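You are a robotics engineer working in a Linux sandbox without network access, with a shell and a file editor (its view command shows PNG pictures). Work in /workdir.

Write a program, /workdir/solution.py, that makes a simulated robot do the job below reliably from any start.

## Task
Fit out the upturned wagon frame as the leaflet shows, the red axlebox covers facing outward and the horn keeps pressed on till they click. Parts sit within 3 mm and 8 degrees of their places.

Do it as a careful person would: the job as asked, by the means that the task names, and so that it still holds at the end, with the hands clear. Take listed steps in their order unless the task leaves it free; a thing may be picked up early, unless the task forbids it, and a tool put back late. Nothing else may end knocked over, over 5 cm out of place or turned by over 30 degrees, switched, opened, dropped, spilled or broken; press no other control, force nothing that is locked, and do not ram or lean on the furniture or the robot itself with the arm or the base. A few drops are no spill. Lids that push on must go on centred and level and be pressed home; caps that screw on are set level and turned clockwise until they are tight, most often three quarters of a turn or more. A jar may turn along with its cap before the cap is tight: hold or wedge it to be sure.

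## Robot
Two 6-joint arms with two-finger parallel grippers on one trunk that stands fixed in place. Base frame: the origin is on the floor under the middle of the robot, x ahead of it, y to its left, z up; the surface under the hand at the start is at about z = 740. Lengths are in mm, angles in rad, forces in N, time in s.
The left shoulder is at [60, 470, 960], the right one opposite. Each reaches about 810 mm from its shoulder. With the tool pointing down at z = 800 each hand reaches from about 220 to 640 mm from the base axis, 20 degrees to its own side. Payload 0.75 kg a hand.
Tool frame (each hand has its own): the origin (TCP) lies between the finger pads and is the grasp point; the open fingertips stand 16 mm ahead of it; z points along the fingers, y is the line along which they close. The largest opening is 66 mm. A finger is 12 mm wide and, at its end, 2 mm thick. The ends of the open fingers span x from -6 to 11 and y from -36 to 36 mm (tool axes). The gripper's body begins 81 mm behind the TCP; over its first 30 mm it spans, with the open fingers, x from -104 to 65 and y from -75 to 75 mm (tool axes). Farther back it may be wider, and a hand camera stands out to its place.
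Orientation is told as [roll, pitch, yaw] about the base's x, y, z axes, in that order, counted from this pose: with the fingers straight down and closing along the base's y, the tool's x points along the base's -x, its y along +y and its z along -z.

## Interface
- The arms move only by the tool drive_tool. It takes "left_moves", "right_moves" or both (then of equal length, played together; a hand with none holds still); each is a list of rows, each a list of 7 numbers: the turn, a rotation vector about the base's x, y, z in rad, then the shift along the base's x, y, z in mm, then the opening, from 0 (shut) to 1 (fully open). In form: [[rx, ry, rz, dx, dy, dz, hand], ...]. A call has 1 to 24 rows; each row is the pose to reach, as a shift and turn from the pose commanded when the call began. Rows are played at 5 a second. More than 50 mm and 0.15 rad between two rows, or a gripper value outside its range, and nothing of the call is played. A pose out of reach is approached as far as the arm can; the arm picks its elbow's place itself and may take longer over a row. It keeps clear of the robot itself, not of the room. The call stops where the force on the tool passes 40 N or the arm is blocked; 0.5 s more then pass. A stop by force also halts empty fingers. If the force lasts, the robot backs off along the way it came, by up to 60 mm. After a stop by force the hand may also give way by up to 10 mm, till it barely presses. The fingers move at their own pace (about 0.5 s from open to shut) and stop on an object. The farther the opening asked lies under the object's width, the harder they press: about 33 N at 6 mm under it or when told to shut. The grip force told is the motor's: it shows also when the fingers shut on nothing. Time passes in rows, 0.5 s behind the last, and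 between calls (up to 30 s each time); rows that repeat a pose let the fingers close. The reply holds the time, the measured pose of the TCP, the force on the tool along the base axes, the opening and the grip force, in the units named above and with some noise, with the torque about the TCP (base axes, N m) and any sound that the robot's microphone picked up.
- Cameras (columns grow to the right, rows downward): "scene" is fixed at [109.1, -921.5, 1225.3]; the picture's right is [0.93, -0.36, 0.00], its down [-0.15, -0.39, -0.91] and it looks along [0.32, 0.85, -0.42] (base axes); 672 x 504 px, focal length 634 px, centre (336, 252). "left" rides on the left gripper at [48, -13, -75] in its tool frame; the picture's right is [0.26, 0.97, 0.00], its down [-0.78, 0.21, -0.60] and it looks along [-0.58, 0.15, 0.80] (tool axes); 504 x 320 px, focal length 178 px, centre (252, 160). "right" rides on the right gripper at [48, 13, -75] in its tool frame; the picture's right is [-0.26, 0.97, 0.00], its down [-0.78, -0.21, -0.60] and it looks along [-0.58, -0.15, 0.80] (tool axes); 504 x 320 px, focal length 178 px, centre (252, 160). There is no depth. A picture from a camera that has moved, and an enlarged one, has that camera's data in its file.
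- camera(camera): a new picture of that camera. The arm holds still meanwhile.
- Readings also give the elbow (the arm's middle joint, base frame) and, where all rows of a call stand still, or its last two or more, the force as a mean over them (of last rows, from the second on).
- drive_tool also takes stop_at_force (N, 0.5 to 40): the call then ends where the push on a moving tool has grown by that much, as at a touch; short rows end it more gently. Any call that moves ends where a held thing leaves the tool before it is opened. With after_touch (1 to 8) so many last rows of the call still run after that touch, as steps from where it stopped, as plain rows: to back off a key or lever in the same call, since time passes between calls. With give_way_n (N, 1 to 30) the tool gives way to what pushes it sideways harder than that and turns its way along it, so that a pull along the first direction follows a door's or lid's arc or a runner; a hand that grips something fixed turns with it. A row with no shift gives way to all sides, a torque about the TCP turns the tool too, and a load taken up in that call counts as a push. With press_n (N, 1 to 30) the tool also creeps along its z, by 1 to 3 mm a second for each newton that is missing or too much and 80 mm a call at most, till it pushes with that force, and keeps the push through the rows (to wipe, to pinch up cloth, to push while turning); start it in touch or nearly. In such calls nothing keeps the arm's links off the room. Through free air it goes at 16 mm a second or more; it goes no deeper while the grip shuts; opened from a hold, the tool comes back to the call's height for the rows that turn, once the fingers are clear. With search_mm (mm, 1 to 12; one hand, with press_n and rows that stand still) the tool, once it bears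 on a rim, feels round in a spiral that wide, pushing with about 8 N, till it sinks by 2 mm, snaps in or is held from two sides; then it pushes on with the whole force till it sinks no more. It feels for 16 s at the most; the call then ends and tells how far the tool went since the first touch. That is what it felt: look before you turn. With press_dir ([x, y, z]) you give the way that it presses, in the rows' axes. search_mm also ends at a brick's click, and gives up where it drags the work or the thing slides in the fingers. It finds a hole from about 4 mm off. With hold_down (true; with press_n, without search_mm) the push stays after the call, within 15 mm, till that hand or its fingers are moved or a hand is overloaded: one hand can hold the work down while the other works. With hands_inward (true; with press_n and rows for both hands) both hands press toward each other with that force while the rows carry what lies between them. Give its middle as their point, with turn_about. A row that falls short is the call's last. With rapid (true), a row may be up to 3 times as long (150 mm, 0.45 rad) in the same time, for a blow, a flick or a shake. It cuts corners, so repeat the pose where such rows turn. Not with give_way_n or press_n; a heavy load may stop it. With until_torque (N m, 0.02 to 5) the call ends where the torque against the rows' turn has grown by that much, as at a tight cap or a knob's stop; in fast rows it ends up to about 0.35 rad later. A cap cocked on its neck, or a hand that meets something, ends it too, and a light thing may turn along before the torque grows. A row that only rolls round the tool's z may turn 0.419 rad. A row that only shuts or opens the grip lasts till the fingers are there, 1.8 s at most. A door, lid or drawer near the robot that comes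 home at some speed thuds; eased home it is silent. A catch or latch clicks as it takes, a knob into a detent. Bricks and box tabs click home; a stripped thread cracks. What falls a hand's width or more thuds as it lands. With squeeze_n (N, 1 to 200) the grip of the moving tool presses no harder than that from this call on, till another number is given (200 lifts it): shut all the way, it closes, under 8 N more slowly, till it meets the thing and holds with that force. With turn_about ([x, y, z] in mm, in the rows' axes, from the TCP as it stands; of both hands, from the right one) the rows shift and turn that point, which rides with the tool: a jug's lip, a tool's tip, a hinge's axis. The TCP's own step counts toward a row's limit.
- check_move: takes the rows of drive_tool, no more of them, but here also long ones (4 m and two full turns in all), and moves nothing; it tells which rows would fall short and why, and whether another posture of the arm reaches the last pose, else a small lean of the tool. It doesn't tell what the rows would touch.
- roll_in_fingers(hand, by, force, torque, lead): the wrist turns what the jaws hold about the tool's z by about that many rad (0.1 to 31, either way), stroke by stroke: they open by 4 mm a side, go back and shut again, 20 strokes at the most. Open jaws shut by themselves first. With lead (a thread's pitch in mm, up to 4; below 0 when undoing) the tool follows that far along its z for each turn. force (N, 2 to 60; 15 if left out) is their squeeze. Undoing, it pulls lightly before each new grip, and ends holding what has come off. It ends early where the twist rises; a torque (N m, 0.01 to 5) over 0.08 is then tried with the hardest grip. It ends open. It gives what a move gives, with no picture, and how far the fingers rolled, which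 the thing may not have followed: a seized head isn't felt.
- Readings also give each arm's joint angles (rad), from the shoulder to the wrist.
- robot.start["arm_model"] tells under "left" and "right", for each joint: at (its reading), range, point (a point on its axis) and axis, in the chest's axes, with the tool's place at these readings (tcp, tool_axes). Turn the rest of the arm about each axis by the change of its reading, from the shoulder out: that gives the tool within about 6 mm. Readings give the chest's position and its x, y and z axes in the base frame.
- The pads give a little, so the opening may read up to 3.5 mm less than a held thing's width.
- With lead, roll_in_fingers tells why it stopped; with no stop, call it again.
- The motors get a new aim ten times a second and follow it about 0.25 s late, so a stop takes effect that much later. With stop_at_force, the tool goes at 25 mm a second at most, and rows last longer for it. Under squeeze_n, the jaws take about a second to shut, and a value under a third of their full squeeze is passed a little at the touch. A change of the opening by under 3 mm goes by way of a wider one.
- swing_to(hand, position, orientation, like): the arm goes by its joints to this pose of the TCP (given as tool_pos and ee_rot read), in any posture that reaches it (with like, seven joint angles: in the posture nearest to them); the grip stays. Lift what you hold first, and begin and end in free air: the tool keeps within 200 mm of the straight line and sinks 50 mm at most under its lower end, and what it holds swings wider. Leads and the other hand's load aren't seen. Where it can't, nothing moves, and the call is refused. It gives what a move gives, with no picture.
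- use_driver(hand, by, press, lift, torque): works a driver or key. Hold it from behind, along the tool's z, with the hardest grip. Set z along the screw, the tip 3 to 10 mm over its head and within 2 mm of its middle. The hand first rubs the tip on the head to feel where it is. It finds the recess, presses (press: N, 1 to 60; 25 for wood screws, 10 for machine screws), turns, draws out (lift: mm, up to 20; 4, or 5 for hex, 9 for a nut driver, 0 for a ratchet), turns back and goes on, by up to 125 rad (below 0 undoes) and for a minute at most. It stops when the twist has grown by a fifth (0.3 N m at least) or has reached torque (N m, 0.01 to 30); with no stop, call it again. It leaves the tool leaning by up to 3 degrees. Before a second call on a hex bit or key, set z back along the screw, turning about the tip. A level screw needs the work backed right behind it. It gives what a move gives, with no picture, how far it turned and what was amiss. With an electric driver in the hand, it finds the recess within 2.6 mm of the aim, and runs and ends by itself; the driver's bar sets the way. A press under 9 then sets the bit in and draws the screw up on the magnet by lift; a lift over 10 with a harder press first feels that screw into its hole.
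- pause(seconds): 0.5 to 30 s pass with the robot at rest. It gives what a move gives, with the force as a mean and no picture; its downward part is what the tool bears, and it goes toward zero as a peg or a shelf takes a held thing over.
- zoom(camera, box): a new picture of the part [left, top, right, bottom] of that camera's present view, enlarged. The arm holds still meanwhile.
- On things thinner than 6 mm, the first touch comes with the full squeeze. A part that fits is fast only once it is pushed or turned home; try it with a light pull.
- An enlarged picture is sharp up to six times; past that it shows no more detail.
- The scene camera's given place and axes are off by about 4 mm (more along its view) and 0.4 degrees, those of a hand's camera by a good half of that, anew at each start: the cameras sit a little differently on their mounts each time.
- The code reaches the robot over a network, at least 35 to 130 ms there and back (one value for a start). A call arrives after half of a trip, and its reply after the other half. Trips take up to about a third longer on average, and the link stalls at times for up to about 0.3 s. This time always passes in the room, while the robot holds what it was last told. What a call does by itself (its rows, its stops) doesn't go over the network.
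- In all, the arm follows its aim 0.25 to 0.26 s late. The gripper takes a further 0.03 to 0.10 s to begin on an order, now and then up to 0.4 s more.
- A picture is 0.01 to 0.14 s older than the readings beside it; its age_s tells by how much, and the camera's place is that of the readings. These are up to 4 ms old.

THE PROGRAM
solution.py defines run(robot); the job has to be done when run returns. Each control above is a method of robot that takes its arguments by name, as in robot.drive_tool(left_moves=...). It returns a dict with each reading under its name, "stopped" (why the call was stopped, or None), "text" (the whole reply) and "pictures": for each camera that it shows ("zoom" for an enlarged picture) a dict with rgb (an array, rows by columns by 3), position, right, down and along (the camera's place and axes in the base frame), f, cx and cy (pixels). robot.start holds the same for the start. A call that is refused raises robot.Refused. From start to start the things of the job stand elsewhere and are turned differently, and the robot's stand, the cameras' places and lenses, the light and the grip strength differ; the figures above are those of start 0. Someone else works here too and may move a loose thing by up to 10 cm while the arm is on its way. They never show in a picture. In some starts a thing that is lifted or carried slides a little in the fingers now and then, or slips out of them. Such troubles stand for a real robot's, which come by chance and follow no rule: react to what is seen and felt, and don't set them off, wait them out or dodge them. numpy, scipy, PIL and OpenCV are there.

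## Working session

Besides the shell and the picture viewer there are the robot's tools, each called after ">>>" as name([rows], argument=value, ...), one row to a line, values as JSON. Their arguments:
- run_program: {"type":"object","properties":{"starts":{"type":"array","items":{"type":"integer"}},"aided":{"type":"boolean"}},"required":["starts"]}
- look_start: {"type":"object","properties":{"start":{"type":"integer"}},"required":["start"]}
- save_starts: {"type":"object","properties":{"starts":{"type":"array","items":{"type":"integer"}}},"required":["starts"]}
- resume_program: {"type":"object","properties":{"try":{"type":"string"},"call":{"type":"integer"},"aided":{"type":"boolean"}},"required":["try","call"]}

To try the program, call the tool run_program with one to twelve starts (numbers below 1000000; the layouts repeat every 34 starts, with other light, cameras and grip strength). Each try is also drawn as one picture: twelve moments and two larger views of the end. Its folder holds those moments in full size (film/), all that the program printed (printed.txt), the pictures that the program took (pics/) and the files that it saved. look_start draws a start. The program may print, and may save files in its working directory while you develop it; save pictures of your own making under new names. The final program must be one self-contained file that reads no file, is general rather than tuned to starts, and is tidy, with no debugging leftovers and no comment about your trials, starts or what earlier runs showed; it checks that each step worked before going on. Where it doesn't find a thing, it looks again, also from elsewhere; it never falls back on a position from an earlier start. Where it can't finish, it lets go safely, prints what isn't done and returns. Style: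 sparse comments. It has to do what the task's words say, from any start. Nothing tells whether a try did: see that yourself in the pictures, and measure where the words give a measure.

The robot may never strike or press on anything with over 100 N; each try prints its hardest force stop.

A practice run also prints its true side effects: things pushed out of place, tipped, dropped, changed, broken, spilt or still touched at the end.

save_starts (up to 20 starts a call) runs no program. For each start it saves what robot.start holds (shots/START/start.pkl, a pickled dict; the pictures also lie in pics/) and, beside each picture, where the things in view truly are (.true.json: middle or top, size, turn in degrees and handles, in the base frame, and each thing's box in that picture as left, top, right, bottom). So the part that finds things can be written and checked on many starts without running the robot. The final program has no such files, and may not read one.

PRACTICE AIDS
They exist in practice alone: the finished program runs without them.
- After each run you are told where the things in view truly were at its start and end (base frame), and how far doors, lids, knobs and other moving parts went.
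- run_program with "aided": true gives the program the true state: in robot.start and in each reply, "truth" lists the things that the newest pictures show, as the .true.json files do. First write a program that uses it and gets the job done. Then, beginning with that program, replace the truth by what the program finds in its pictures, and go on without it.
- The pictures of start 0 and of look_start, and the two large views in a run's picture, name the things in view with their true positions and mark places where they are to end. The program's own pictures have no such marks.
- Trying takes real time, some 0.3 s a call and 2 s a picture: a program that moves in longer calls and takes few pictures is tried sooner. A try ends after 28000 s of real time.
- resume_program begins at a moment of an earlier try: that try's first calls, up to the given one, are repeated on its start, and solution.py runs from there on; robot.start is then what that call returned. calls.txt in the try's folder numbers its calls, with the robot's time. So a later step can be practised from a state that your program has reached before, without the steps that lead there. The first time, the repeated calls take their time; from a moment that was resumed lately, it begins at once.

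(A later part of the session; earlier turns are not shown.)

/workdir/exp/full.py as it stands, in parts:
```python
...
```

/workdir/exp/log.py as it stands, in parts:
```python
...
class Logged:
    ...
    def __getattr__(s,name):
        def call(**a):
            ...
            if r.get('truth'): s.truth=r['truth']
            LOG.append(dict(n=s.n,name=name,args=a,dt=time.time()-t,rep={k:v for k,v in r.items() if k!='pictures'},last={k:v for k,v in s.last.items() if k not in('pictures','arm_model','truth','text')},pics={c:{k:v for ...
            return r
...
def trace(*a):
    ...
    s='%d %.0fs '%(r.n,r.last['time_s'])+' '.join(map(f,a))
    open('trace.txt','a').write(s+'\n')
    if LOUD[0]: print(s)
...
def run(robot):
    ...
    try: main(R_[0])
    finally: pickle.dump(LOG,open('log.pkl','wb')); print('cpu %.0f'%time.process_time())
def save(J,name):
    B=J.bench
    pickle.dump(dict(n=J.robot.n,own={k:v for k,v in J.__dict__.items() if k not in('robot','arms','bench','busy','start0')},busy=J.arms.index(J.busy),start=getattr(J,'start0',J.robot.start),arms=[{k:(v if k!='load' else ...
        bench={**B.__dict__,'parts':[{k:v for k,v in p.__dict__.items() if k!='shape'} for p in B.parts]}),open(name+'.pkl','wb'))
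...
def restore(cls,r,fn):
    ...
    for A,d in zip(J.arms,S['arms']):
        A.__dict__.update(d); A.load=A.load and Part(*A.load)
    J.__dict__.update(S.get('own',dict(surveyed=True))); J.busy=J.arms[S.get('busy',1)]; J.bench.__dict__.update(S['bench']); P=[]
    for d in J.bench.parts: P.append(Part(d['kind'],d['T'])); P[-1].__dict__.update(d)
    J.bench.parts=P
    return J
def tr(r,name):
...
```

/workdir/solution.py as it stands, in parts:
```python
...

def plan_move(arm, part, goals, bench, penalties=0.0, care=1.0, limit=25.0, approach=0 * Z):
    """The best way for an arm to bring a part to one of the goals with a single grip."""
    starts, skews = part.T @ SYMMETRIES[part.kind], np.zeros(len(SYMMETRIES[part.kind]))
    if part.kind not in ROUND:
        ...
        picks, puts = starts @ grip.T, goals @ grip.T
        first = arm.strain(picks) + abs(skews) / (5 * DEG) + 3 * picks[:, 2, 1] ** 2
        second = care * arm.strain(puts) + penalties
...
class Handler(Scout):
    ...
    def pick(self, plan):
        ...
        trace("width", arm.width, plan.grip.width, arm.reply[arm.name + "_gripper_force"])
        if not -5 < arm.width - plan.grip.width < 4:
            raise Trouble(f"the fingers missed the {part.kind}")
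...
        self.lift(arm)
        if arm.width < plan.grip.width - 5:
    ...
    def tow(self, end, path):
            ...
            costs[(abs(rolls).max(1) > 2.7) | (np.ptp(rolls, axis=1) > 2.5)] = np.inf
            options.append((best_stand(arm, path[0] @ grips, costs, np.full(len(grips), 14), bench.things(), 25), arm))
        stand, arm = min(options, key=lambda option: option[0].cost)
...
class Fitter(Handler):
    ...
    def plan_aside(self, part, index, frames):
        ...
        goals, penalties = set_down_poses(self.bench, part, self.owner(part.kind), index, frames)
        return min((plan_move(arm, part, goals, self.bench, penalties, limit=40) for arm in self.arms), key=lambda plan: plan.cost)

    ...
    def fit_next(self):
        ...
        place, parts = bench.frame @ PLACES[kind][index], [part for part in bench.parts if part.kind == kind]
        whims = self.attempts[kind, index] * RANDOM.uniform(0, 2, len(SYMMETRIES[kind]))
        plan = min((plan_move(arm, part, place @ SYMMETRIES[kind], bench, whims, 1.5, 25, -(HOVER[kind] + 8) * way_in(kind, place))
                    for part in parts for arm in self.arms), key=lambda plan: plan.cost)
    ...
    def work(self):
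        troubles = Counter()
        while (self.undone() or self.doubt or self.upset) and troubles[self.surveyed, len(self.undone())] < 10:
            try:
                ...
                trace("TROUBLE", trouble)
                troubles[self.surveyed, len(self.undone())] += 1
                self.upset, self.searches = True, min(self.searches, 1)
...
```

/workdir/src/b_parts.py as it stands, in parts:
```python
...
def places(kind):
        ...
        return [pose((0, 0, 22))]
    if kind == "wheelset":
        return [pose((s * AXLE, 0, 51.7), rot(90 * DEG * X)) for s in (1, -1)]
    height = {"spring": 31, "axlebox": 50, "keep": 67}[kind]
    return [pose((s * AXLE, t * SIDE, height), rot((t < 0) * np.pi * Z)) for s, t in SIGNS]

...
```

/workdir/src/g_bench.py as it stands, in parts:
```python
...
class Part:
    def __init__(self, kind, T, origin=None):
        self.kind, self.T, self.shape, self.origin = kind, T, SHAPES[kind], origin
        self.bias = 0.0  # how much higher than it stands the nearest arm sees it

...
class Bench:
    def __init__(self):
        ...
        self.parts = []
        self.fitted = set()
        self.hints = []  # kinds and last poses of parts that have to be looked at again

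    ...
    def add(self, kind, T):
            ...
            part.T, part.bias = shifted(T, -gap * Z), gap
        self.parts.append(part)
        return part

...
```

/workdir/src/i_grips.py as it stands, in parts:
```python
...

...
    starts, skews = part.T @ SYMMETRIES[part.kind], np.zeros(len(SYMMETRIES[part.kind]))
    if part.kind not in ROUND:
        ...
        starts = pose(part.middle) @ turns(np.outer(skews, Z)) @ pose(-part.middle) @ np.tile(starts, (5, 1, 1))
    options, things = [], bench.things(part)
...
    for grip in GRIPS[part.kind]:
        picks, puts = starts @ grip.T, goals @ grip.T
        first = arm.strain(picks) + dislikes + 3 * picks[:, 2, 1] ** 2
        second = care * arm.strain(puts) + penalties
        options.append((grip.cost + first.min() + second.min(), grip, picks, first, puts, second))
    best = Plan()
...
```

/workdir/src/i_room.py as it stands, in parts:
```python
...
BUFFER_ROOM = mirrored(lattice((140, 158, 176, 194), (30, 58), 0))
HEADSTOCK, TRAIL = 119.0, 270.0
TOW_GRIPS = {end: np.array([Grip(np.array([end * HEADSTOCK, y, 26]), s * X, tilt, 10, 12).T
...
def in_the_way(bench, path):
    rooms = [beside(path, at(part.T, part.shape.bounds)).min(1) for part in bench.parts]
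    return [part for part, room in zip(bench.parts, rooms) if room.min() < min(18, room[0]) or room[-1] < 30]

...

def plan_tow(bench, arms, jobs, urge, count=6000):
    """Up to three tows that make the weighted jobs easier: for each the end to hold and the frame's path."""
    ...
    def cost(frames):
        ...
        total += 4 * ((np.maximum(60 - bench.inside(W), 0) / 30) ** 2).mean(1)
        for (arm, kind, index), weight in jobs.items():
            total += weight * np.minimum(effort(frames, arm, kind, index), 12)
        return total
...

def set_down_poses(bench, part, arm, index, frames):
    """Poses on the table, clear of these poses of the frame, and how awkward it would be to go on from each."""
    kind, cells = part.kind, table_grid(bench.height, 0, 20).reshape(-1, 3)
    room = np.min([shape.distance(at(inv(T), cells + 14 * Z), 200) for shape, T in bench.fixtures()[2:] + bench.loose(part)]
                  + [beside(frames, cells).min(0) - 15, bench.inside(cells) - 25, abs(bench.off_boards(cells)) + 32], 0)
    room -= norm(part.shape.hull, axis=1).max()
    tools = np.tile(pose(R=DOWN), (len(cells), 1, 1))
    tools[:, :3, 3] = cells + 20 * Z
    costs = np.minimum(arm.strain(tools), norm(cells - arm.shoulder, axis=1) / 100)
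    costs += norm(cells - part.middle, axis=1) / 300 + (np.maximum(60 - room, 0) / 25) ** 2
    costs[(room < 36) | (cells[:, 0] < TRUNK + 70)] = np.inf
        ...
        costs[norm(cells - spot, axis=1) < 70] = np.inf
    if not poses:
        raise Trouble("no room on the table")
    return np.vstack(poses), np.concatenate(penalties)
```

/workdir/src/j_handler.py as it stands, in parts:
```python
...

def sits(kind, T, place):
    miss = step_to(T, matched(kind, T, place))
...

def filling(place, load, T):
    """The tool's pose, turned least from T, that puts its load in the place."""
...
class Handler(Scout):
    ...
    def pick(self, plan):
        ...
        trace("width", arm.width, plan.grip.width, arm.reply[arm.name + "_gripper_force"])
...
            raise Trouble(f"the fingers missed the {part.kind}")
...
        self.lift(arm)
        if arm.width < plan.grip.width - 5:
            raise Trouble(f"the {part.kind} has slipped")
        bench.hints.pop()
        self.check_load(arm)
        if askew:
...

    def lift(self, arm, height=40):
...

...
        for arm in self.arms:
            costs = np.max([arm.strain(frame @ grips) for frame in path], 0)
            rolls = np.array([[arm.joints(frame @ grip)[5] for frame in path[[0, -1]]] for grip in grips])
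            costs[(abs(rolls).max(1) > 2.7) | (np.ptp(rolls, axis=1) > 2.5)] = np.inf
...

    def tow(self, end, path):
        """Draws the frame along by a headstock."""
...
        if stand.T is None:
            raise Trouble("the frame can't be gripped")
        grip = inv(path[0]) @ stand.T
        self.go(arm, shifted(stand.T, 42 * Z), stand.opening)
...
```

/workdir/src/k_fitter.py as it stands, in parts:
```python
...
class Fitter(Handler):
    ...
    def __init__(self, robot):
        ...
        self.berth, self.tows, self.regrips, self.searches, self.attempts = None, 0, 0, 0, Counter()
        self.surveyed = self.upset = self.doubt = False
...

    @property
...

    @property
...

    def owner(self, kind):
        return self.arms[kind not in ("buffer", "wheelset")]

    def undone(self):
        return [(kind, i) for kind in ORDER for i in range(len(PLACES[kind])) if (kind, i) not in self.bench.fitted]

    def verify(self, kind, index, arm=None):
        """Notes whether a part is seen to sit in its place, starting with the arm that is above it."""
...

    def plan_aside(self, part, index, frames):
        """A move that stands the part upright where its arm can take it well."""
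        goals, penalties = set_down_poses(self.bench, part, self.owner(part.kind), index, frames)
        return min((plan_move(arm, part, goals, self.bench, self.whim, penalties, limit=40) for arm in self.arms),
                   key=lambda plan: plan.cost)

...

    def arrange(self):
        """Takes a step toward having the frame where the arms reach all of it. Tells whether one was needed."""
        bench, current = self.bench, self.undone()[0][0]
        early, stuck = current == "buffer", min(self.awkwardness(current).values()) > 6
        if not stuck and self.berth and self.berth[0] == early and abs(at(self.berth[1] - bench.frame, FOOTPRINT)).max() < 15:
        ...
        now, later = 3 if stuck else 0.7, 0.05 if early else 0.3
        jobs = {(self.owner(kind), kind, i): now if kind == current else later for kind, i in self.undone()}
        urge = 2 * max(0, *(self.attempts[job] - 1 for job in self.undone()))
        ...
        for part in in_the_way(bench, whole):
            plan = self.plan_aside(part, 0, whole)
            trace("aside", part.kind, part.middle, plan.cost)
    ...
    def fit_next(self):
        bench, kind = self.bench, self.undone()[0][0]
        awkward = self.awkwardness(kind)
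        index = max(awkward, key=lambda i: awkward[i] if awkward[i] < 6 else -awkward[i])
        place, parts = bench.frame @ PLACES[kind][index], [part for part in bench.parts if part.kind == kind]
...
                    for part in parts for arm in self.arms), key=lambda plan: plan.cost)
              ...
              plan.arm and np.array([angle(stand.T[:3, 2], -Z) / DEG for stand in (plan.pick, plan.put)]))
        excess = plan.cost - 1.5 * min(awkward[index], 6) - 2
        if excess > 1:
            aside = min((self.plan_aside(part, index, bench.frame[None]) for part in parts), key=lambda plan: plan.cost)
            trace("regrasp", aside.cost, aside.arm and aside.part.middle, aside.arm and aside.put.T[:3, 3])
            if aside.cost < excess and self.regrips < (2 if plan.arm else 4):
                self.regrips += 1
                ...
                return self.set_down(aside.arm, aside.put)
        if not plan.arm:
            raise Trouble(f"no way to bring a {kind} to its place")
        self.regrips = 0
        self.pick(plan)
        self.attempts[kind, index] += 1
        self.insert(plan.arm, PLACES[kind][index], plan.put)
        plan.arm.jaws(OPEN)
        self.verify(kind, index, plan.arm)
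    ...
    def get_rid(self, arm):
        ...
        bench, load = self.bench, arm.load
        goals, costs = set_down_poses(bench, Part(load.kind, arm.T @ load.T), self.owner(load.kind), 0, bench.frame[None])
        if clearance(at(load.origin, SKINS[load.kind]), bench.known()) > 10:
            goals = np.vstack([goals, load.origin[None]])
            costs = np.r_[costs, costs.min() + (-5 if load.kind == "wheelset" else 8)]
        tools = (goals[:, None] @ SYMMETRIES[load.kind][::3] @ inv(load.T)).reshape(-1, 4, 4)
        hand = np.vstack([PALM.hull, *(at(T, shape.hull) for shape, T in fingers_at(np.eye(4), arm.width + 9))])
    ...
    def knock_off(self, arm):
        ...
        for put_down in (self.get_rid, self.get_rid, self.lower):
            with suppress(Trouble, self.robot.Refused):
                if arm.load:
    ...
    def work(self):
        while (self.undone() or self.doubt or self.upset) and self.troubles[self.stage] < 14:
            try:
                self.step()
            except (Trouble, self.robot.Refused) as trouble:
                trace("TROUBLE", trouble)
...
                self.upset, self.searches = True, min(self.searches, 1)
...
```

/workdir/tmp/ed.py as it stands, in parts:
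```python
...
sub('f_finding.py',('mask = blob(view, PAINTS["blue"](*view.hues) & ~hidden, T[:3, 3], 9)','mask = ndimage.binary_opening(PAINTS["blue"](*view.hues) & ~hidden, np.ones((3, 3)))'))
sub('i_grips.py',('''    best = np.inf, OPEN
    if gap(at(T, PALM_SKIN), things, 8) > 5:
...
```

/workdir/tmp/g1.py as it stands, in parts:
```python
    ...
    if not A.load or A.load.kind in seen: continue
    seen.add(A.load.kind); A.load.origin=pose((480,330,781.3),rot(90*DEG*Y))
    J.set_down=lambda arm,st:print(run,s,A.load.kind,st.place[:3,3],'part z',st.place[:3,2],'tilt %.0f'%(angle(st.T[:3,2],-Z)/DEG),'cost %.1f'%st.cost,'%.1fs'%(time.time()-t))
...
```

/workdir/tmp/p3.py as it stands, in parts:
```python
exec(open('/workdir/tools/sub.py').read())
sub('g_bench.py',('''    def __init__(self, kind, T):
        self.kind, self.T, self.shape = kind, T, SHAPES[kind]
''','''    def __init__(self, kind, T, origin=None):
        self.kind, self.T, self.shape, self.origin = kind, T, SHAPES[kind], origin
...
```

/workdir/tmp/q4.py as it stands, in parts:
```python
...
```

View /workdir/tmp/a.png

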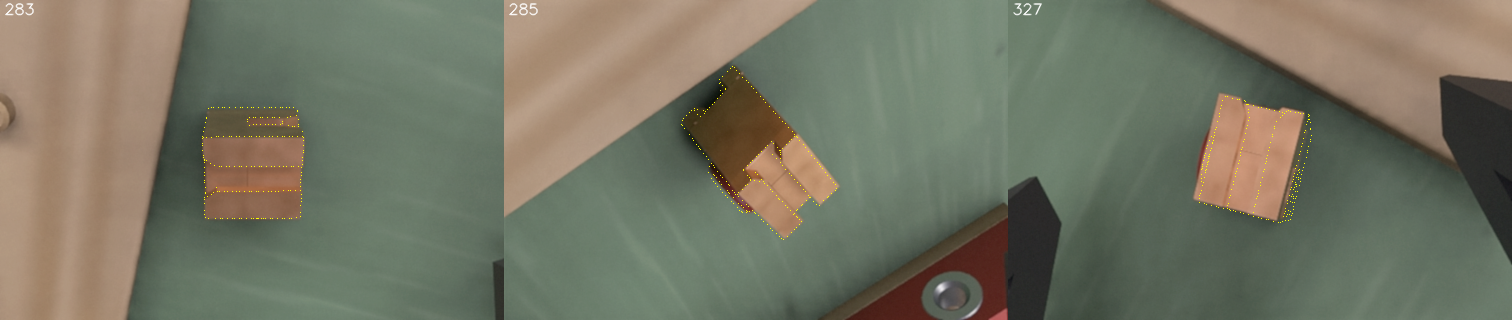

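```bash
cd /workdir; cat > tmp/p5.py <<'EOF'
exec(open('/workdir/tools/sub.py').read())
sub('j_handler.py',('np.full(len(grips), 14)','np.full(len(grips), 20)'),
('''        if not -5 < arm.width - plan.grip.width < 4:
            raise Trouble(f"the fingers missed the {part.kind}")
        arm.load = Part(part.kind, shifted(inv(plan.grip.T), off), plan.pick.T @ inv(plan.grip.T))
''','''        meant, lying = plan.pick.T @ inv(plan.grip.T), inv(plan.pick.T) @ part.T
        across = np.ptp(at(lying, part.shape.hull)[:, 1])
        askew = part.kind not in ROUND and across > plan.grip.width + 2 and arm.width > plan.grip.width + 0.8
        if not plan.grip.width - 5 < arm.width < (across if askew else plan.grip.width) + 4:
            raise Trouble(f"the fingers missed the {part.kind}")
        arm.load = Part(part.kind, shifted(lying if askew else inv(plan.grip.T), off), meant)
'''),
('''        bench.hints.pop()
        self.check_load(arm)
''','''        bench.hints.pop()
        self.check_load(arm)
        if askew:
            raise Trouble(f"the {part.kind} sits askew in the fingers")
'''))
sub('i_grips.py',('''def plan_move(arm, part, goals, bench, penalties=0.0, care=1.0, limit=25.0, approach=0 * Z):
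    """The best way for an arm to bring a part to one of the goals with a single grip."""
''','''def plan_move(arm, part, goals, bench, whim, penalties=0.0, care=1.0, limit=25.0, approach=0 * Z):
    """The best way for an arm to bring a part to one of the goals with a single grip. Whim lets chance have a say."""
'''),
('''    options, things = [], bench.things(part)
''','''    options, things = [], bench.things(part)
    dislikes = (skews / (8 * DEG)) ** 2 + RANDOM.uniform(0, whim, len(starts))
    penalties = penalties + RANDOM.uniform(0, whim, len(goals))
'''),
('abs(skews) / (5 * DEG) + 3','dislikes + 3'))
sub('k_fitter.py',
('plan_move(arm, part, goals, self.bench, penalties, limit=40) for arm in self.arms), key=lambda plan: plan.cost)','''plan_move(arm, part, goals, self.bench, self.whim, penalties, limit=40) for arm in self.arms),
                   key=lambda plan: plan.cost)'''),
('''        whims = self.attempts[kind, index] * RANDOM.uniform(0, 2, len(SYMMETRIES[kind]))
''',''),
('bench, whims, 1.5','bench, self.whim, 1.5'),
('''        self.surveyed = self.upset = self.doubt = False
''','''        self.surveyed = self.upset = self.doubt = False
        self.troubles = Counter()

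    @property
    def stage(self):
        return self.surveyed + len(self.bench.fitted)

    @property
    def whim(self):
        return np.clip(1.5 * (self.troubles[self.stage] - 1), 0, 6)
'''),
('''        troubles = Counter()
        while''','''        while'''),
('troubles[self.surveyed, len(self.undone())] < 10','self.troubles[self.stage] < 14'),
('troubles[self.surveyed, len(self.undone())] += 1','self.troubles[self.stage] += 1'))
between('j_handler.py','    def tow(','        grip = inv(path[0])','''    def tow_stand(self, end, path):
        grips, options = TOW_GRIPS[end], []
        for arm in self.arms:
            costs = np.max([arm.strain(frame @ grips) for frame in path], 0)
            rolls = np.array([[arm.joints(frame @ grip)[5] for frame in path[[0, -1]]] for grip in grips])
            costs[(abs(rolls).max(1) > 2.7) | (np.ptp(rolls, axis=1) > 2.5)] = np.inf
            options.append((best_stand(arm, path[0] @ grips, costs, np.full(len(grips), 20), self.bench.things(), 25), arm))
        return min(options, key=lambda option: option[0].cost)

    def tow(self, end, path):
        """Draws the frame along by a headstock."""
        bench, (stand, arm) = self.bench, self.tow_stand(end, path)
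        if stand.T is None:
            raise Trouble("the frame can't be gripped")
''')
sub('/workdir/tools/b1.py',("def tow(s,end,path): s.bench","def tow(s,end,path): print('grip %.1f'%s.tow_stand(end,path)[0].cost,end='; '); s.bench"))
EOF
python tmp/p5.py; grep -h -B3 " width " runs/03[12]*/trace.txt | grep -E "before pick (axlebox|keep)| width " | awk '/before/{k=$5;next} {if(k!="")print k,$5,$4; k=""}' | sort | uniq -c | awk '{printf "%s %s->%s x%s; ",$2,$3,$4,$1}'; echo; grep -h " width " runs/03[12]*/trace.txt | awk '{print $5,$4}' | sort -n | uniq -c | awk '{printf "%s->%s x%s; ",$2,$3,$1}'
cat > tools/first.sh <<'EOF'
#!/bin/bash
for r in "$@"; do echo $r/S$(ls /workdir/runs/$r/S*.pkl | sed 's/.*S//;s/.pkl//' | sort -n | head -1); done
EOF
chmod +x tools/first.sh; export OMP_NUM_THREADS=1; python tools/b1.py $(tools/first.sh 032_start1 032_start11) > tmp/o1.txt 2>&1 & python tools/b1.py $(tools/first.sh 032_start12 032_start13) 2>&1 | cut -c1-1000; wait; cut -c1-1000 tmp/o1.txt
```

```text
axlebox 18.60->17.70 x8; axlebox 18.60->17.80 x10; axlebox 18.60->22.70 x5; axlebox 27->25.90 x1; axlebox 27->26.20 x2; axlebox 27->26.30 x5; axlebox 27->26.40 x2; axlebox 27->26.60 x2; keep 12->11.20 x1; keep 44->43.40 x15; keep 44->43.50 x1; 
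11.50->10.40 x6; 11.50->10.50 x13; 11.50->10.60 x5; 11.50->10.70 x11; 11.50->10.80 x30; 11.50->10.90 x7; 11.50->11.00 x1; 11.50->11.20 x2; 12->10.90 x1; 12->11.00 x1; 12->11.20 x4; 16->14.70 x3; 16->14.80 x2; 16->15.00 x5; 16->15.10 x6; 16->15.20 x4; 18.60->17.70 x11; 18.60->17.80 x10; 18.60->18.00 x2; 18.60->22.70 x7; 27->25.90 x1; 27->26.20 x3; 27->26.30 x5; 27->26.40 x2; 27->26.60 x2; 32->30.60 x1; 32->31.20 x1; 32->31.30 x1; 32->31.50 x2; 32->31.60 x1; 32->31.70 x3; 32->32.00 x1; 44->43.40 x15; 44->43.50 x1; aside axlebox [ 493 -171] 1.4; aside spring [ 361 -177] 1.3; aside spring [ 379 -221] 1.2; aside cylinder [ 475 -227] 1.2; aside keep [ 379 -292] 6.4; tow 3 1 [ 368 -117] -23.6; grip 3.1; tow 2 1 [ 351 -151] -37.8; grip 0.1; tow 1 -1 [396 -76] -67.8; grip 0.9; Traceback (most recent call last):
  File "/workdir/tools/b1.py", line 15, in <module>
    if J.undone() and J.regrips<3: J.step()
                                   ~~~~~~^^
  File "/workdir/src/k_fitter.py", line 189, in step
    self.fit_next()
    ~~~~~~~~~~~~~^^
  File "/workdir/src/k_fitter.py", line 93, in fit_next
    plan = min((plan_move(arm, part, place @ SYMMETRIES[kind], bench, self.whim, 1.5, 25, -(HOVER[kind] + 8) * way_in(kind, place))
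                for part in parts for arm in self.arms), key=lambda plan: plan.cost)
  File "/workdir/src/k_fitter.py", line 93, in <genexpr>
    plan = min((plan_move(arm, part, place @ SYMMETRIES[kind], bench, self.whim, 1.5, 25, -(HOVER[kind] + 8) * way_in(kind, place))
                ~~~~~~~~~^^^^^^^^^^^^^^^^^^^^^^^^^^^^^^^^^^^^^^^^^^^^^^^^^^^^^^^^^^^^^^^^^^^^^^^^^^^^^^^^^^^^^^^^^^^^^^^^^^^^^^^^^^
  File "/workdir/src/i_grips.py", line 101, in plan_move
    spare = min(best.cost, limit) - least
            ~~~^^^^^^^^^^^^^^^^^^
ValueError: The truth value of an array with more than one element is ambiguous. Use a.any() or a.all()
aside wheelset [541 254] inf; aside spring [355 -33] 1.3; aside axlebox [405 -68] 1.6; aside spring [ 335 -102] 1.3; tow 3 1 [485  32] -102.1; grip 0.7; aside wheelset [541 254] inf; tow 2 1 [428  31] -121.9; grip 0.2; tow 1 -1 [465   9] -138.1; grip 0.9; Traceback (most recent call last):
  File "/workdir/tools/b1.py", line 15, in <module>
    if J.undone() and J.regrips<3: J.step()
                                   ~~~~~~^^
  File "/workdir/src/k_fitter.py", line 189, in step
    self.fit_next()
    ~~~~~~~~~~~~~^^
  File "/workdir/src/k_fitter.py", line 93, in fit_next
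    plan = min((plan_move(arm, part, place @ SYMMETRIES[kind], bench, self.whim, 1.5, 25, -(HOVER[kind] + 8) * way_in(kind, place))
                for part in parts for arm in self.arms), key=lambda plan: plan.cost)
  File "/workdir/src/k_fitter.py", line 93, in <genexpr>
    plan = min((plan_move(arm, part, place @ SYMMETRIES[kind], bench, self.whim, 1.5, 25, -(HOVER[kind] + 8) * way_in(kind, place))
                ~~~~~~~~~^^^^^^^^^^^^^^^^^^^^^^^^^^^^^^^^^^^^^^^^^^^^^^^^^^^^^^^^^^^^^^^^^^^^^^^^^^^^^^^^^^^^^^^^^^^^^^^^^^^^^^^^^^
  File "/workdir/src/i_grips.py", line 101, in plan_move
    spare = min(best.cost, limit) - least
            ~~~^^^^^^^^^^^^^^^^^^
ValueError: The truth value of an array with more than one element is ambiguous. Use a.any() or a.all()
```

```bash
cd /workdir; cat > tmp/p6.py <<'EOF'
exec(open('/workdir/tools/sub.py').read())
sub('k_fitter.py',('''        plan = min((plan_move(arm, part, place @ SYMMETRIES[kind], bench, self.whim, 1.5, 25, -(HOVER[kind] + 8) * way_in(kind, place))
''','''        approach = -(HOVER[kind] + 8) * way_in(kind, place)
        plan = min((plan_move(arm, part, place @ SYMMETRIES[kind], bench, self.whim, care=1.5, approach=approach)
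'''),
('''            except (Trouble, self.robot.Refused) as trouble:
                trace("TROUBLE", trouble)''','''            except self.mishaps as trouble:
                trace("TROUBLE", trouble)'''),
('suppress(Trouble, self.robot.Refused)','suppress(*self.mishaps)'),
('''        self.troubles = Counter()
''','''        self.troubles = Counter()
        self.mishaps = Trouble, robot.Refused, ValueError, LookupError, cv2.error  # the last come from fits to odd pictures
'''))
sub('/workdir/exp/log.py',("    open('trace.txt','a')","    if a[0]=='TROUBLE' and not isinstance(a[1],Trouble): s+=' !! '+' < '.join('%s:%d'%(f.name,f.lineno) for f in traceback.extract_tb(a[1].__traceback__)[::-1])\n    open('trace.txt','a')"),
("'busy','start0')","'busy','start0','mishaps')"))
EOF
python tmp/p6.py; cat > tmp/q3.py <<'EOF'
exec(open('/workdir/tools/off.py').read())
J=load('032_start1/S%d'%states('032_start1')[0]); B=J.bench; A=J.arms[0]
for P in [p for p in B.parts if p.kind=='wheelset']:
    g,pen=set_down_poses(B,P,A,0,B.frame[None]); print(P.middle,len(g),pen.min(),np.unique(g[:,:3,3].round(),axis=0).T)
    pl=plan_move(A,P,P.T@SYMMETRIES['wheelset'],B,0); print(pl.cost)
    print([A.strain(g@gr.T).min() for gr in GRIPS['wheelset']])
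EOF
OMP_NUM_THREADS=1 python tmp/q3.py
```

```text
Traceback (most recent call last):
  File "/workdir/tmp/q3.py", line 2, in <module>
    J=load('032_start1/S%d'%states('032_start1')[0]); B=J.bench; A=J.arms[0]
  File "<string>", line 5, in load
  File "/workdir/src/k_fitter.py", line 11, in __init__
    self.mishaps = Trouble, robot.Refused, ValueError, LookupError, cv2.error  # the last come from fits to odd pictures
                            ^^^^^^^^^^^^^
AttributeError: 'R0' object has no attribute 'Refused'
```

```bash
cd /workdir; sed -i 's/^class R0: pass/class R0: Refused=KeyboardInterrupt/' tools/off.py; OMP_NUM_THREADS=1 python tmp/q3.py
```

```text
[541.31 254.22 781.48] 1152 12.893779549300966 [[ 460.  540.  580.  620.  660.  740.  740.  760.  780.  800.  800.  800.]
 [-640. -600. -540. -600. -540. -560. -480.  400. -260. -520. -420. -340.]
 [ 771.  771.  771.  771.  771.  771.  771.  771.  771.  771.  771.  771.]]
0.06802060497518375
[np.float64(inf), np.float64(inf), np.float64(inf), np.float64(inf), np.float64(inf)]
[537.11 354.19 781.35] 1152 12.777785531787629 [[ 460.  540.  580.  620.  660.  740.  740.  760.  780.  800.  800.  800.]
 [-640. -600. -540. -600. -540. -560. -480.  400. -260. -520. -420. -340.]
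 [ 771.  771.  771.  771.  771.  771.  771.  771.  771.  771.  771.  771.]]
6.300568993982529e-06
[np.float64(inf), np.float64(inf), np.float64(inf), np.float64(inf), np.float64(inf)]
```

```bash
cd /workdir; cat > tmp/p7.py <<'EOF'
exec(open('/workdir/tools/sub.py').read())
sub('g_bench.py',('''    def __init__(self, kind, T, origin=None):
        self.kind, self.T, self.shape, self.origin = kind, T, SHAPES[kind], origin
''','''    def __init__(self, kind, T):
        self.kind, self.T, self.shape = kind, T, SHAPES[kind]
'''),
('''        self.fitted = set()
''','''        self.stalls = []  # where wheelsets have stood on a board; there is no room for them elsewhere
        self.fitted = set()
'''),
('''        self.parts.append(part)
''','''        if kind == "wheelset" and self.off_boards(part.middle) < 0:
            self.stalls.append(part.T)
        self.parts.append(part)
'''))
sub('j_handler.py',('meant, lying = plan.pick.T @ inv(plan.grip.T), inv(plan.pick.T) @ part.T','lying = inv(plan.pick.T) @ part.T'),(', off), meant)',', off))'))
between('k_fitter.py','        if clearance(at(load.origin','        tools = (goals','')
sub('i_room.py',('''if room.min() < min(18, room[0]) or room[-1] < 30]''','''
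            if part.kind != "wheelset" and (room.min() < min(18, room[0]) or room[-1] < 30)]'''),(') \n            if part.kind',')\n            if part.kind'),
('''    room = np.min([shape.distance(at(inv(T), cells + 14''','''    if kind == "wheelset":
        stalls = [T for T in bench.stalls if clearance(at(T, SKINS[kind]), bench.loose(part)) > 8]
        return np.vstack([T @ SYMMETRIES[kind][::4] for T in stalls]), np.full(len(stalls) * len(SYMMETRIES[kind]) // 4, 10.0)
    room = np.min([shape.distance(at(inv(T), cells + 14'''))
sub('/workdir/exp/log.py',("(v.kind,v.T,v.origin))","(v.kind,v.T))"))
for f in('/workdir/exp/log.py','/workdir/tools/off.py'):
    sub(f,('Part(*A.load)','Part(*A.load[:2])'),('    J.bench.parts=P\n','    J.bench.parts=P; J.bench.stalls=J.bench.stalls or [p.T for p in P if p.kind=="wheelset"]\n'))
EOF
python tmp/p7.py; export OMP_NUM_THREADS=1; python tools/b1.py $(tools/first.sh 032_start1 032_start11) > tmp/o1.txt 2>&1 & python tools/b1.py $(tools/first.sh 032_start12 032_start13) 2>&1 | cut -c1-1000; wait; cut -c1-1000 tmp/o1.txt; sed -i 's/A.load.origin=pose((480,330,781.3),rot(90\*DEG\*Y))/J.bench.stalls=[pose((480,430,781.3),rot(90*DEG*Y))]/' tmp/g1.py; python tmp/g1.py
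```

```text
aside axlebox [ 493 -171] 1.4; aside spring [ 361 -177] 1.3; aside spring [ 379 -221] 1.2; aside cylinder [ 475 -227] 1.2; aside keep [ 379 -292] 6.4; tow 3 1 [ 368 -117] -23.6; grip 3.1; tow 2 1 [ 351 -151] -37.8; grip 0.1; tow 1 -1 [396 -76] -67.8; grip 0.9; plan buffer 0 inf None None None; regrasp 0.3 [371 211] [340 199]; plan buffer 0 inf None None None; regrasp 0.2 [317 301] [340 299]; plan buffer 0 inf None None None; regrasp 0.1 [340 300] [340 299]; 
== 032_start12/S234 13s 17
aside spring [299   3] 1.4; aside axlebox [311 -96] 3.4; aside axlebox [ 388 -110] 3.3; tow 2 -1 [412  32] 50.3; grip 0.3; tow 1 1 [442  28] 41.3; grip 0.3; tow 1 -1 [450  20] 45.5; grip 0.1; plan buffer 3 3.2 left [338 371] [ 1 36]; aside keep [ 300 -160] 1.8; aside axlebox [ 434 -223] 1.6; tow 2 1 [360  11] 71.9; grip 0.3; tow 1 -1 [395 -45] 88.4; grip 0.1; plan spring 1 3.4 right [ 605 -387] [25 27]; plan keep 1 5.1 right [ 332 -381] [36 36]; plan keep 2 7.7 right [ 641 -171] [37 36]; regrasp 4.4 [ 641 -171] [ 550 -337]; 
== 032_start13/S188 16s 0
aside spring [355 -33] 1.3; aside axlebox [405 -68] 1.6; aside spring [ 335 -102] 1.3; tow 3 1 [485  32] -102.1; grip 0.7; tow 2 -1 [529   8] -120.4; grip 1.3; tow 1 1 [461  17] -141.5; grip 0.6; plan buffer 2 3.6 left [411 351] [ 0 36]; aside axlebox [ 301 -184] 1.5; tow 2 1 [496  -1] -127.3; grip 0.1; tow 1 -1 [386 -41] -95.4; grip 1.1; plan spring 1 7.0 right [ 640 -376] [19 18]; regrasp 7.2 [ 640 -376] [ 579 -399]; plan axlebox 2 3.4 right [ 540 -480] [27 27]; plan axlebox 0 4.8 right [ 590 -229] [9 9]; regrasp 1.3 [ 590 -229] [ 577 -396]; plan axlebox 1 5.8 right [ 676 -353] [36 36]; regrasp 1.8 [ 676 -353] [ 578 -471]; plan keep 2 6.2 right [ 497 -358] [45 45]; plan keep 1 inf None None None; regrasp 14.0 [ 326 -293] [ 396 -338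]; plan keep 1 6.3 right [ 400 -340] [45 45]; regrasp 4.7 [ 400 -340] [ 403 -330]; 
== 032_start1/S188 31s 0
aside keep [ 420 -138] 1.0; tow 2 -1 [539  10] -103.2; grip 0.7; tow 1 1 [460  33] -132.9; grip 0.6; plan buffer 0 3.1 left [401 388] [ 1 36]; aside spring [ 367 -158] 0.9; aside axlebox [ 310 -190] 1.1; tow 2 1 [472  -1] -121.6; grip 0.1; tow 1 -1 [377 -41] -93.0; grip 0.3; plan keep 2 4.8 right [ 440 -340] [36 36]; plan keep 0 4.6 right [ 734 -336] [36 36]; regrasp 5.2 [ 734 -336] [ 554 -350]; plan keep 1 inf None None None; regrasp 9.9 [ 732 -251] [ 552 -338]; 
== 032_start11/S188 17s 0
031_start15 833 cylinder [ 520.  -520.   757.4] part z [0.26 0.97 0.  ] tilt 37 cost 14.8 0.6s
031_start9 837 spring [ 480.  -400.   759.3] part z [-0.  0.  1.] tilt 26 cost 4.4 6.9s
031_start9 1801 wheelset [480.  430.  781.3] part z [-1.  0. -0.] tilt 15 cost 10.1 0.0s
031_start0 817 spring [ 380.  -360.   758.8] part z [-0.  0.  1.] tilt 17 cost 1.5 0.1s
031_start0 2470 keep [ 420. -340.  756.] part z [0. 0. 1.] tilt 44 cost 3.1 0.5s
031_start10 760 spring [ 400.  -380.   758.8] part z [0. 0. 1.] tilt 9 cost 1.1 0.1s
```

```bash
cd /workdir; cat >> tmp/q4.py <<'EOF'
import sys; sys.argv=['x','032_start12/S234']
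exec(open('/workdir/tools/b1.py').read())
B=J.bench; print(J.awkwardness('buffer'), {i:effort(B.frame[None],J.arms[1],'buffer',i)[0] for i in range(4)})
for i in range(4):
    place=B.frame@PLACES['buffer'][i]
    print(i,place[:3,3],[[round(float(plan_move(A,p,place@SYMMETRIES['buffer'],B,0,care=1.5,approach=-41*way_in('buffer',place)).cost),1) for p in B.parts if p.kind=='buffer'] for A in J.arms])
EOF
OMP_NUM_THREADS=1 python tmp/q4.py | tail -5; python - <<'EOF'
import cv2,numpy as np
a=cv2.imread('/workdir/tmp/a.png')[:,:541]; b=cv2.imread('/workdir/runs/032_start12/pics/000_scene.png')
M=np.zeros((504,541+672,3),np.uint8); M[:a.shape[0],:541]=a; M[:,541:]=b; cv2.imwrite('/workdir/tmp/a.png',M)
EOF
```

```text
{0: np.float64(inf), 1: np.float64(inf)} {0: np.float64(0.0), 1: np.float64(0.0), 2: np.float64(4.650867035610741), 3: np.float64(2.231139789510048)}
0 [ 488.91 -185.93  760.  ] [[inf, inf], [inf, inf]]
1 [ 407.4  -219.12  760.  ] [[inf, inf], [inf, inf]]
2 [385.59  67.84 760.  ] [[inf, inf], [inf, inf]]
3 [304.08  34.66 760.  ] [[inf, inf], [inf, inf]]
```

View /workdir/tmp/a.png

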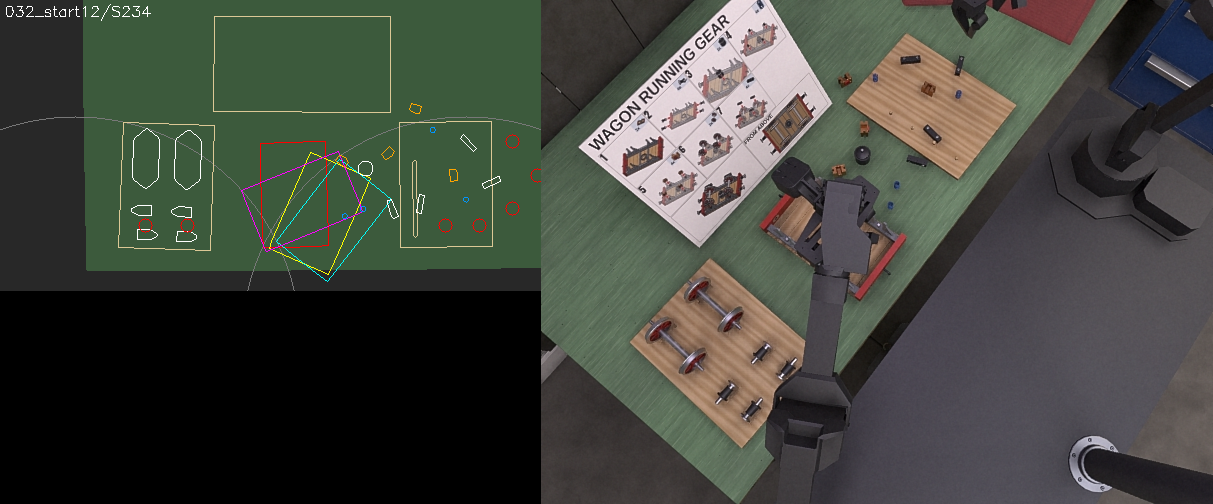

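```bash
cd /workdir; python - <<'EOF'
import json,glob,numpy as np
for s in range(17):
    fs=glob.glob(f'/workdir/shots/{s}/**/*.true.json',recursive=True); T={}
    for f in fs:
        d=json.load(open(f)); d=d['things'] if isinstance(d,dict) else d
        for t in d: T[(t['name'],tuple(t.get('centre',t.get('top',[0]))))]=t
    g=lambda n:[t for t in T.values() if n in t['name']]
    F=g('frame'); W=g('wheelset')
    print(s,[(t['centre'][:2],t['yaw']) for t in F],'wheel mid',np.mean([t['centre'][:2] for t in W],0) if W else None,[t['yaw'] for t in W][:1],[(t['name'],t['centre'][:2]) for t in T.values() if not any(k in t['name'] for k in('frame','wheelset','buffer','spring','axlebox','keep','cylinder'))])
EOF
```

```text
0 [([494.0, 9.0], -84.0)] wheel mid [490. 317.] [-87.0] []
1 [([535.0, 6.0], -82.0)] wheel mid [534.5 306. ] [-87.0] []
2 [([533.0, 128.0], -88.0)] wheel mid [521. 435.] [-89.0] []
3 [([525.0, 7.0], -99.0)] wheel mid [531.5 367. ] [-84.0] []
4 [([512.0, -19.0], -91.0)] wheel mid [529.5 323. ] [-79.0] []
5 [([535.0, 32.0], -9.0)] wheel mid [578.5 285.5] [-86.0] []
6 [([535.0, 34.0], -85.0)] wheel mid [529. 366.] [-86.0] []
7 [([544.0, -23.0], -91.0)] wheel mid [543.5 269.5] [-87.0] []
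8 [([551.0, -23.0], -92.0)] wheel mid [514. 271.] [-91.0] []
9 [([454.0, -66.0], -85.0)] wheel mid [588. 288.] [-90.0] []
10 [([539.0, 16.0], -92.0)] wheel mid [542.5 346.5] [-95.0] []
11 [([513.0, 38.0], 88.0)] wheel mid [532.5 339. ] [-88.0] []
12 [([410.0, -61.0], 1.0)] wheel mid [497. 242.] [-93.0] []
13 [([521.0, -1.0], -89.0)] wheel mid [522.5 329. ] [-89.0] []
14 [([543.0, -99.0], -90.0)] wheel mid [575.5 268. ] [-94.0] []
15 [([477.0, 121.0], 178.0)] wheel mid [549. 367.] [-91.0] []
16 [([514.0, 89.0], -86.0)] wheel mid [530. 405.] [-90.0] []
```

```bash
cd /workdir; cat > tmp/p8.py <<'EOF'
exec(open('/workdir/tools/sub.py').read())
sub('i_room.py',('''def plan_tow(''','''def efforts(frames, arms, kind, index):
    """The same for both arms. One of them gets the part only by way of the other one and the table."""
    relay = {"buffer": (0, 7), "wheelset": (0, 30)}.get(kind, (7, 0))
    return np.array([effort(frames, arm, kind, index) + more for arm, more in zip(arms, relay)])


def plan_tow('''),
('''        for (arm, kind, index), weight in jobs.items():
            total += weight * np.minimum(effort(frames, arm, kind, index), 12)''','''        for job, weight in jobs.items():
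            total += weight * np.minimum(efforts(frames, arms, *job).min(0), 14)'''),
('''def set_down_poses(bench, part, arm, index, frames):
    """Poses on the table, clear of these poses of the frame, and how awkward it would be to go on from each."""
''','''def remoteness(arm, points):
    """How awkward it is for an arm to grip something at each of the points."""
    across = np.cross(unit((points - arm.shoulder) * [1, 1, 0]), Z)
    tools = np.array([turns(across * lean * DEG) @ pose(R=DOWN) for lean in (0, 15, 30, 45)])
    tools[..., :3, 3] = points + 20 * Z
    return np.min([arm.strain(leaning) for leaning in tools], 0)


def set_down_poses(bench, part, giver, arm, index, frames):
    """Poses on the table, clear of these poses of the frame, and how awkward it would be for the arm to go on from each."""
'''))
between('i_room.py','    tools = np.tile(pose(R=DOWN), (len(cells)','    costs += norm(cells - part','''    costs = 1.5 * remoteness(arm, cells) + 0.3 * remoteness(giver, cells)
''')
sub('i_room.py',('''    if not poses:
        raise Trouble("no room on the table")
    return np.vstack(poses), np.concatenate(penalties)''','''    return np.reshape(poses, (-1, 4, 4)), np.ravel(penalties)'''),
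('''        stalls = [T for T in bench.stalls if clearance(at(T, SKINS[kind]), bench.loose(part)) > 8]
        return np.vstack([T @ SYMMETRIES[kind][::4] for T in stalls]), np.full(len(stalls) * len(SYMMETRIES[kind]) // 4, 10.0)
''','''        poses = [T @ spin for T in bench.stalls if clearance(at(T, SKINS[kind]), bench.loose(part)) > 8 for spin in spins(24, (0, 180))]
        return np.reshape(poses, (-1, 4, 4)), np.full(len(poses), 10.0)
'''))
sub('i_grips.py',('first.min() + second.min(), grip','first.min() + second.min(initial=np.inf), grip'))
between('k_fitter.py','    def owner','    def undone','')
between('k_fitter.py','    def plan_aside','    def arrange','''    def goals_aside(self, giver, part, index, frames):
        """Where an arm can stand a part so that it is easy to bring to a place."""
        costs = np.minimum(efforts(frames[-1:], self.arms, part.kind, index)[:, 0], 20)
        taker = self.arms[costs.argmin()] if np.ptp(costs) and (part.kind, index) in self.due() else giver
        return set_down_poses(self.bench, part, giver, taker, index, frames)

    def plan_aside(self, part, index, frames):
        plans = [Plan()]
        for arm in self.arms:
            if norm(part.middle - arm.shoulder) < arm.stretch + arm.hand:
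                goals, penalties = self.goals_aside(arm, part, index, frames)
                plans.append(plan_move(arm, part, goals, self.bench, self.whim, penalties, limit=40))
        return min(plans, key=lambda plan: plan.cost)

    def awkwardness(self):
        """For each place that is due, how hard it is to reach."""
        return {job: efforts(self.bench.frame[None], self.arms, *job).min() + 3 * max(self.attempts[job] - 1, 0) for job in self.due()}

''')
sub('k_fitter.py',('''    def verify(''','''    def due(self):
        return [job for job in self.undone() if job[0] == self.undone()[0][0]]

    def verify('''),
('self.awkwardness(current)','self.awkwardness()'),
('{(self.owner(kind), kind, i): now if kind == current else later for kind, i in self.undone()}','{job: now if job[0] == current else later for job in self.undone()}'),
('''        bench, kind = self.bench, self.undone()[0][0]
        awkward = self.awkwardness(kind)
        index = max(awkward, key=lambda i: awkward[i] if awkward[i] < 6 else -awkward[i])
''','''        bench, awkward = self.bench, self.awkwardness()
        kind, index = max(awkward, key=lambda job: awkward[job] if awkward[job] < 6 else -awkward[job])
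'''),
('(2 if plan.arm else 4)','(2 if plan.arm else 3)'),
('''        if not plan.arm:
            raise Trouble(f"no way to bring a {kind} to its place")
        self.regrips = 0
''','''        self.regrips = 0
        if not plan.arm:
            self.attempts[kind, index] += 3
            raise Trouble(f"no way to bring a {kind} to its place")
'''),
('set_down_poses(bench, Part(load.kind, arm.T @ load.T), self.owner(load.kind), 0, bench.frame[None])','set_down_poses(bench, Part(load.kind, arm.T @ load.T), arm, arm, 0, bench.frame[None])'))
EOF
python tmp/p8.py; grep -n "owner" src/[i-k]*.py
```

```text
(no output)
```

```bash
cd /workdir; cat > tmp/p9.py <<'EOF'
exec(open('/workdir/tools/sub.py').read())
between('k_fitter.py','    def goals_aside','    def awkwardness','''    def plan_aside(self, part, taker, index, frames):
        """A move that stands the part where an arm can well take it on to a place."""
        plans = [Plan()]
        for arm in self.arms:
            if norm(part.middle - arm.shoulder) < arm.stretch + arm.hand:
                goals, penalties = set_down_poses(self.bench, part, arm, taker, index, frames)
                plans.append(plan_move(arm, part, goals, self.bench, self.whim, penalties, limit=40))
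        return min(plans, key=lambda plan: plan.cost)

''')
sub('k_fitter.py',('self.plan_aside(part, 0, whole)','self.plan_aside(part, self.arms[np.argmin(RELAY[part.kind])], 0, whole)'),
('''        excess = plan.cost - 1.5 * min(awkward[index], 6) - 2
''','''        taker = self.arms[efforts(bench.frame[None], self.arms, kind, index).argmin()]
        excess = plan.cost - 1.5 * min(effort(bench.frame[None], taker, kind, index)[0], 6) - 2
'''),
('self.plan_aside(part, index, bench','self.plan_aside(part, taker, index, bench'))
between('i_room.py','def efforts','def plan_tow','''def efforts(frames, arms, kind, index):
    return np.array([effort(frames, arm, kind, index) + more for arm, more in zip(arms, RELAY[kind])])


''')
sub('i_room.py',('HEADSTOCK, TRAIL =','''RELAY = dict(dict.fromkeys(ORDER, (7, 0)), buffer=(0, 7), wheelset=(0, 30))  # the cost of getting a part to each arm
HEADSTOCK, TRAIL ='''))
sub('/workdir/tools/b1.py',('''    try:
        for _ in range(60):
            if J.undone() and J.regrips<3: J.step()
    except Trouble as e: print('TROUBLE',e)
''','''    for _ in range(80):
        try:
            if J.undone() and J.troubles[J.stage]<5: J.step()
        except Trouble as e: print('TROUBLE',e,end='; '); J.troubles[J.stage]+=1
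'''))
EOF
python tmp/p9.py; export OMP_NUM_THREADS=1; python tools/b1.py $(tools/first.sh 032_start10) > tmp/o1.txt 2>&1 & python tools/b1.py $(tools/first.sh 032_start12) 2>&1 | cut -c1-1800; wait; cut -c1-1000 tmp/o1.txt
```

```text
aside axlebox [ 493 -171] 1.5; aside spring [ 361 -177] 1.3; aside spring [ 379 -221] 1.2; aside cylinder [ 475 -227] 1.2; aside keep [ 379 -292] 6.4; tow 3 1 [ 368 -117] -23.6; grip 3.1; tow 2 -1 [400 -19] -58.1; grip 0.8; tow 1 1 [386 -81] -72.5; grip 0.1; plan buffer 0 inf None None None; regrasp 8.5 [371 211] [319 181]; plan buffer 0 11.1 right [320 180] [36  0]; regrasp 8.3 [320 180] [319 181]; plan buffer 0 11.1 right [320 180] [36  0]; regrasp 8.3 [320 180] [319 181]; plan buffer 1 inf None None None; regrasp 8.7 [317 301] [319 181]; plan buffer 1 11.1 right [320 180] [36  0]; regrasp 8.3 [320 180] [319 181]; plan buffer 1 11.1 right [320 180] [36  0]; regrasp 8.3 [320 180] [319 181]; plan wheelset 0 3.6 left [500 299] [ 0 48]; 
== 032_start12/S234 32s 0
aside axlebox [333 -59] 1.4; tow 1 1 [435  35] -127.9; grip 0.5; plan buffer 0 3.2 left [415 409] [ 1 36]; aside spring [ 303 -129] 0.9; aside axlebox [ 425 -191] 0.9; aside spring [ 344 -237] 1.0; tow 2 -1 [365  18] -107.9; grip 0.1; tow 1 1 [396 -44] -92.2; grip 0.1; plan spring 2 3.5 right [ 446 -400] [25 27]; plan axlebox 1 inf None None None; regrasp 13.0 [ 522 -196] [ 525 -339]; plan axlebox 1 7.5 right [ 520 -340] [54 36]; regrasp 2.7 [ 520 -340] [ 523 -345]; plan keep 2 5.6 right [ 430 -517] [36 36]; plan keep 1 7.7 right [ 719 -322] [36 36]; regrasp 7.1 [ 719 -322] [ 554 -346]; 
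== 032_start10/S188 27s 0
```

```bash
cd /workdir; cat > tmp/p10.py <<'EOF'
exec(open('/workdir/tools/sub.py').read())
sub('k_fitter.py',('''            if aside.cost < excess and self.regrips''','''            if aside.cost < excess and not sits(kind, aside.part.T, aside.put.place, 25, 20) and self.regrips'''))
between('j_handler.py','def sits','def filling','''def sits(kind, T, place, mm=2.8, degrees=7):
    miss = step_to(T, matched(kind, T, place))
    return miss[:3] @ way_in(kind, place) < mm - 0.8 and norm(miss[:3]) < mm and norm(miss[3:]) < degrees * DEG


''')
sub('/workdir/exp/log.py',("print('cpu %.0f'%time.process_time())","print('cpu %.0f rss %d'%(time.process_time(),__import__('resource').getrusage(0).ru_maxrss//1024))"),
("rep={k:v for k,v in r.items() if k!='pictures'},last","rep={k:v for k,v in r.items() if k not in('pictures','text') and (k!='truth' or name in('camera','zoom'))},last"))
EOF
python tmp/p10.py; export OMP_NUM_THREADS=1; python tools/b1.py $(tools/first.sh 032_start12) 2>&1 | cut -c250-1800 & python tools/replay.py 032_start13 235 | tail -1; wait; python build.py exp/log.py exp/full.py; rm -rf runs/032_start{2,3,5,6,7,9,15} runs/031_start8
```

```text
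stop 190 319 23.957586897
grip 0.1; plan buffer 0 inf None None None; regrasp 8.5 [371 211] [319 181]; plan buffer 0 11.1 right [320 180] [36  0]; regrasp 8.3 [320 180] [319 181]; plan buffer 1 inf None None None; regrasp 8.7 [317 301] [319 181]; plan buffer 1 11.1 right [320 180] [36  0]; regrasp 8.3 [320 180] [319 181]; plan wheelset 0 3.6 left [500 299] [ 0 48]; 
```

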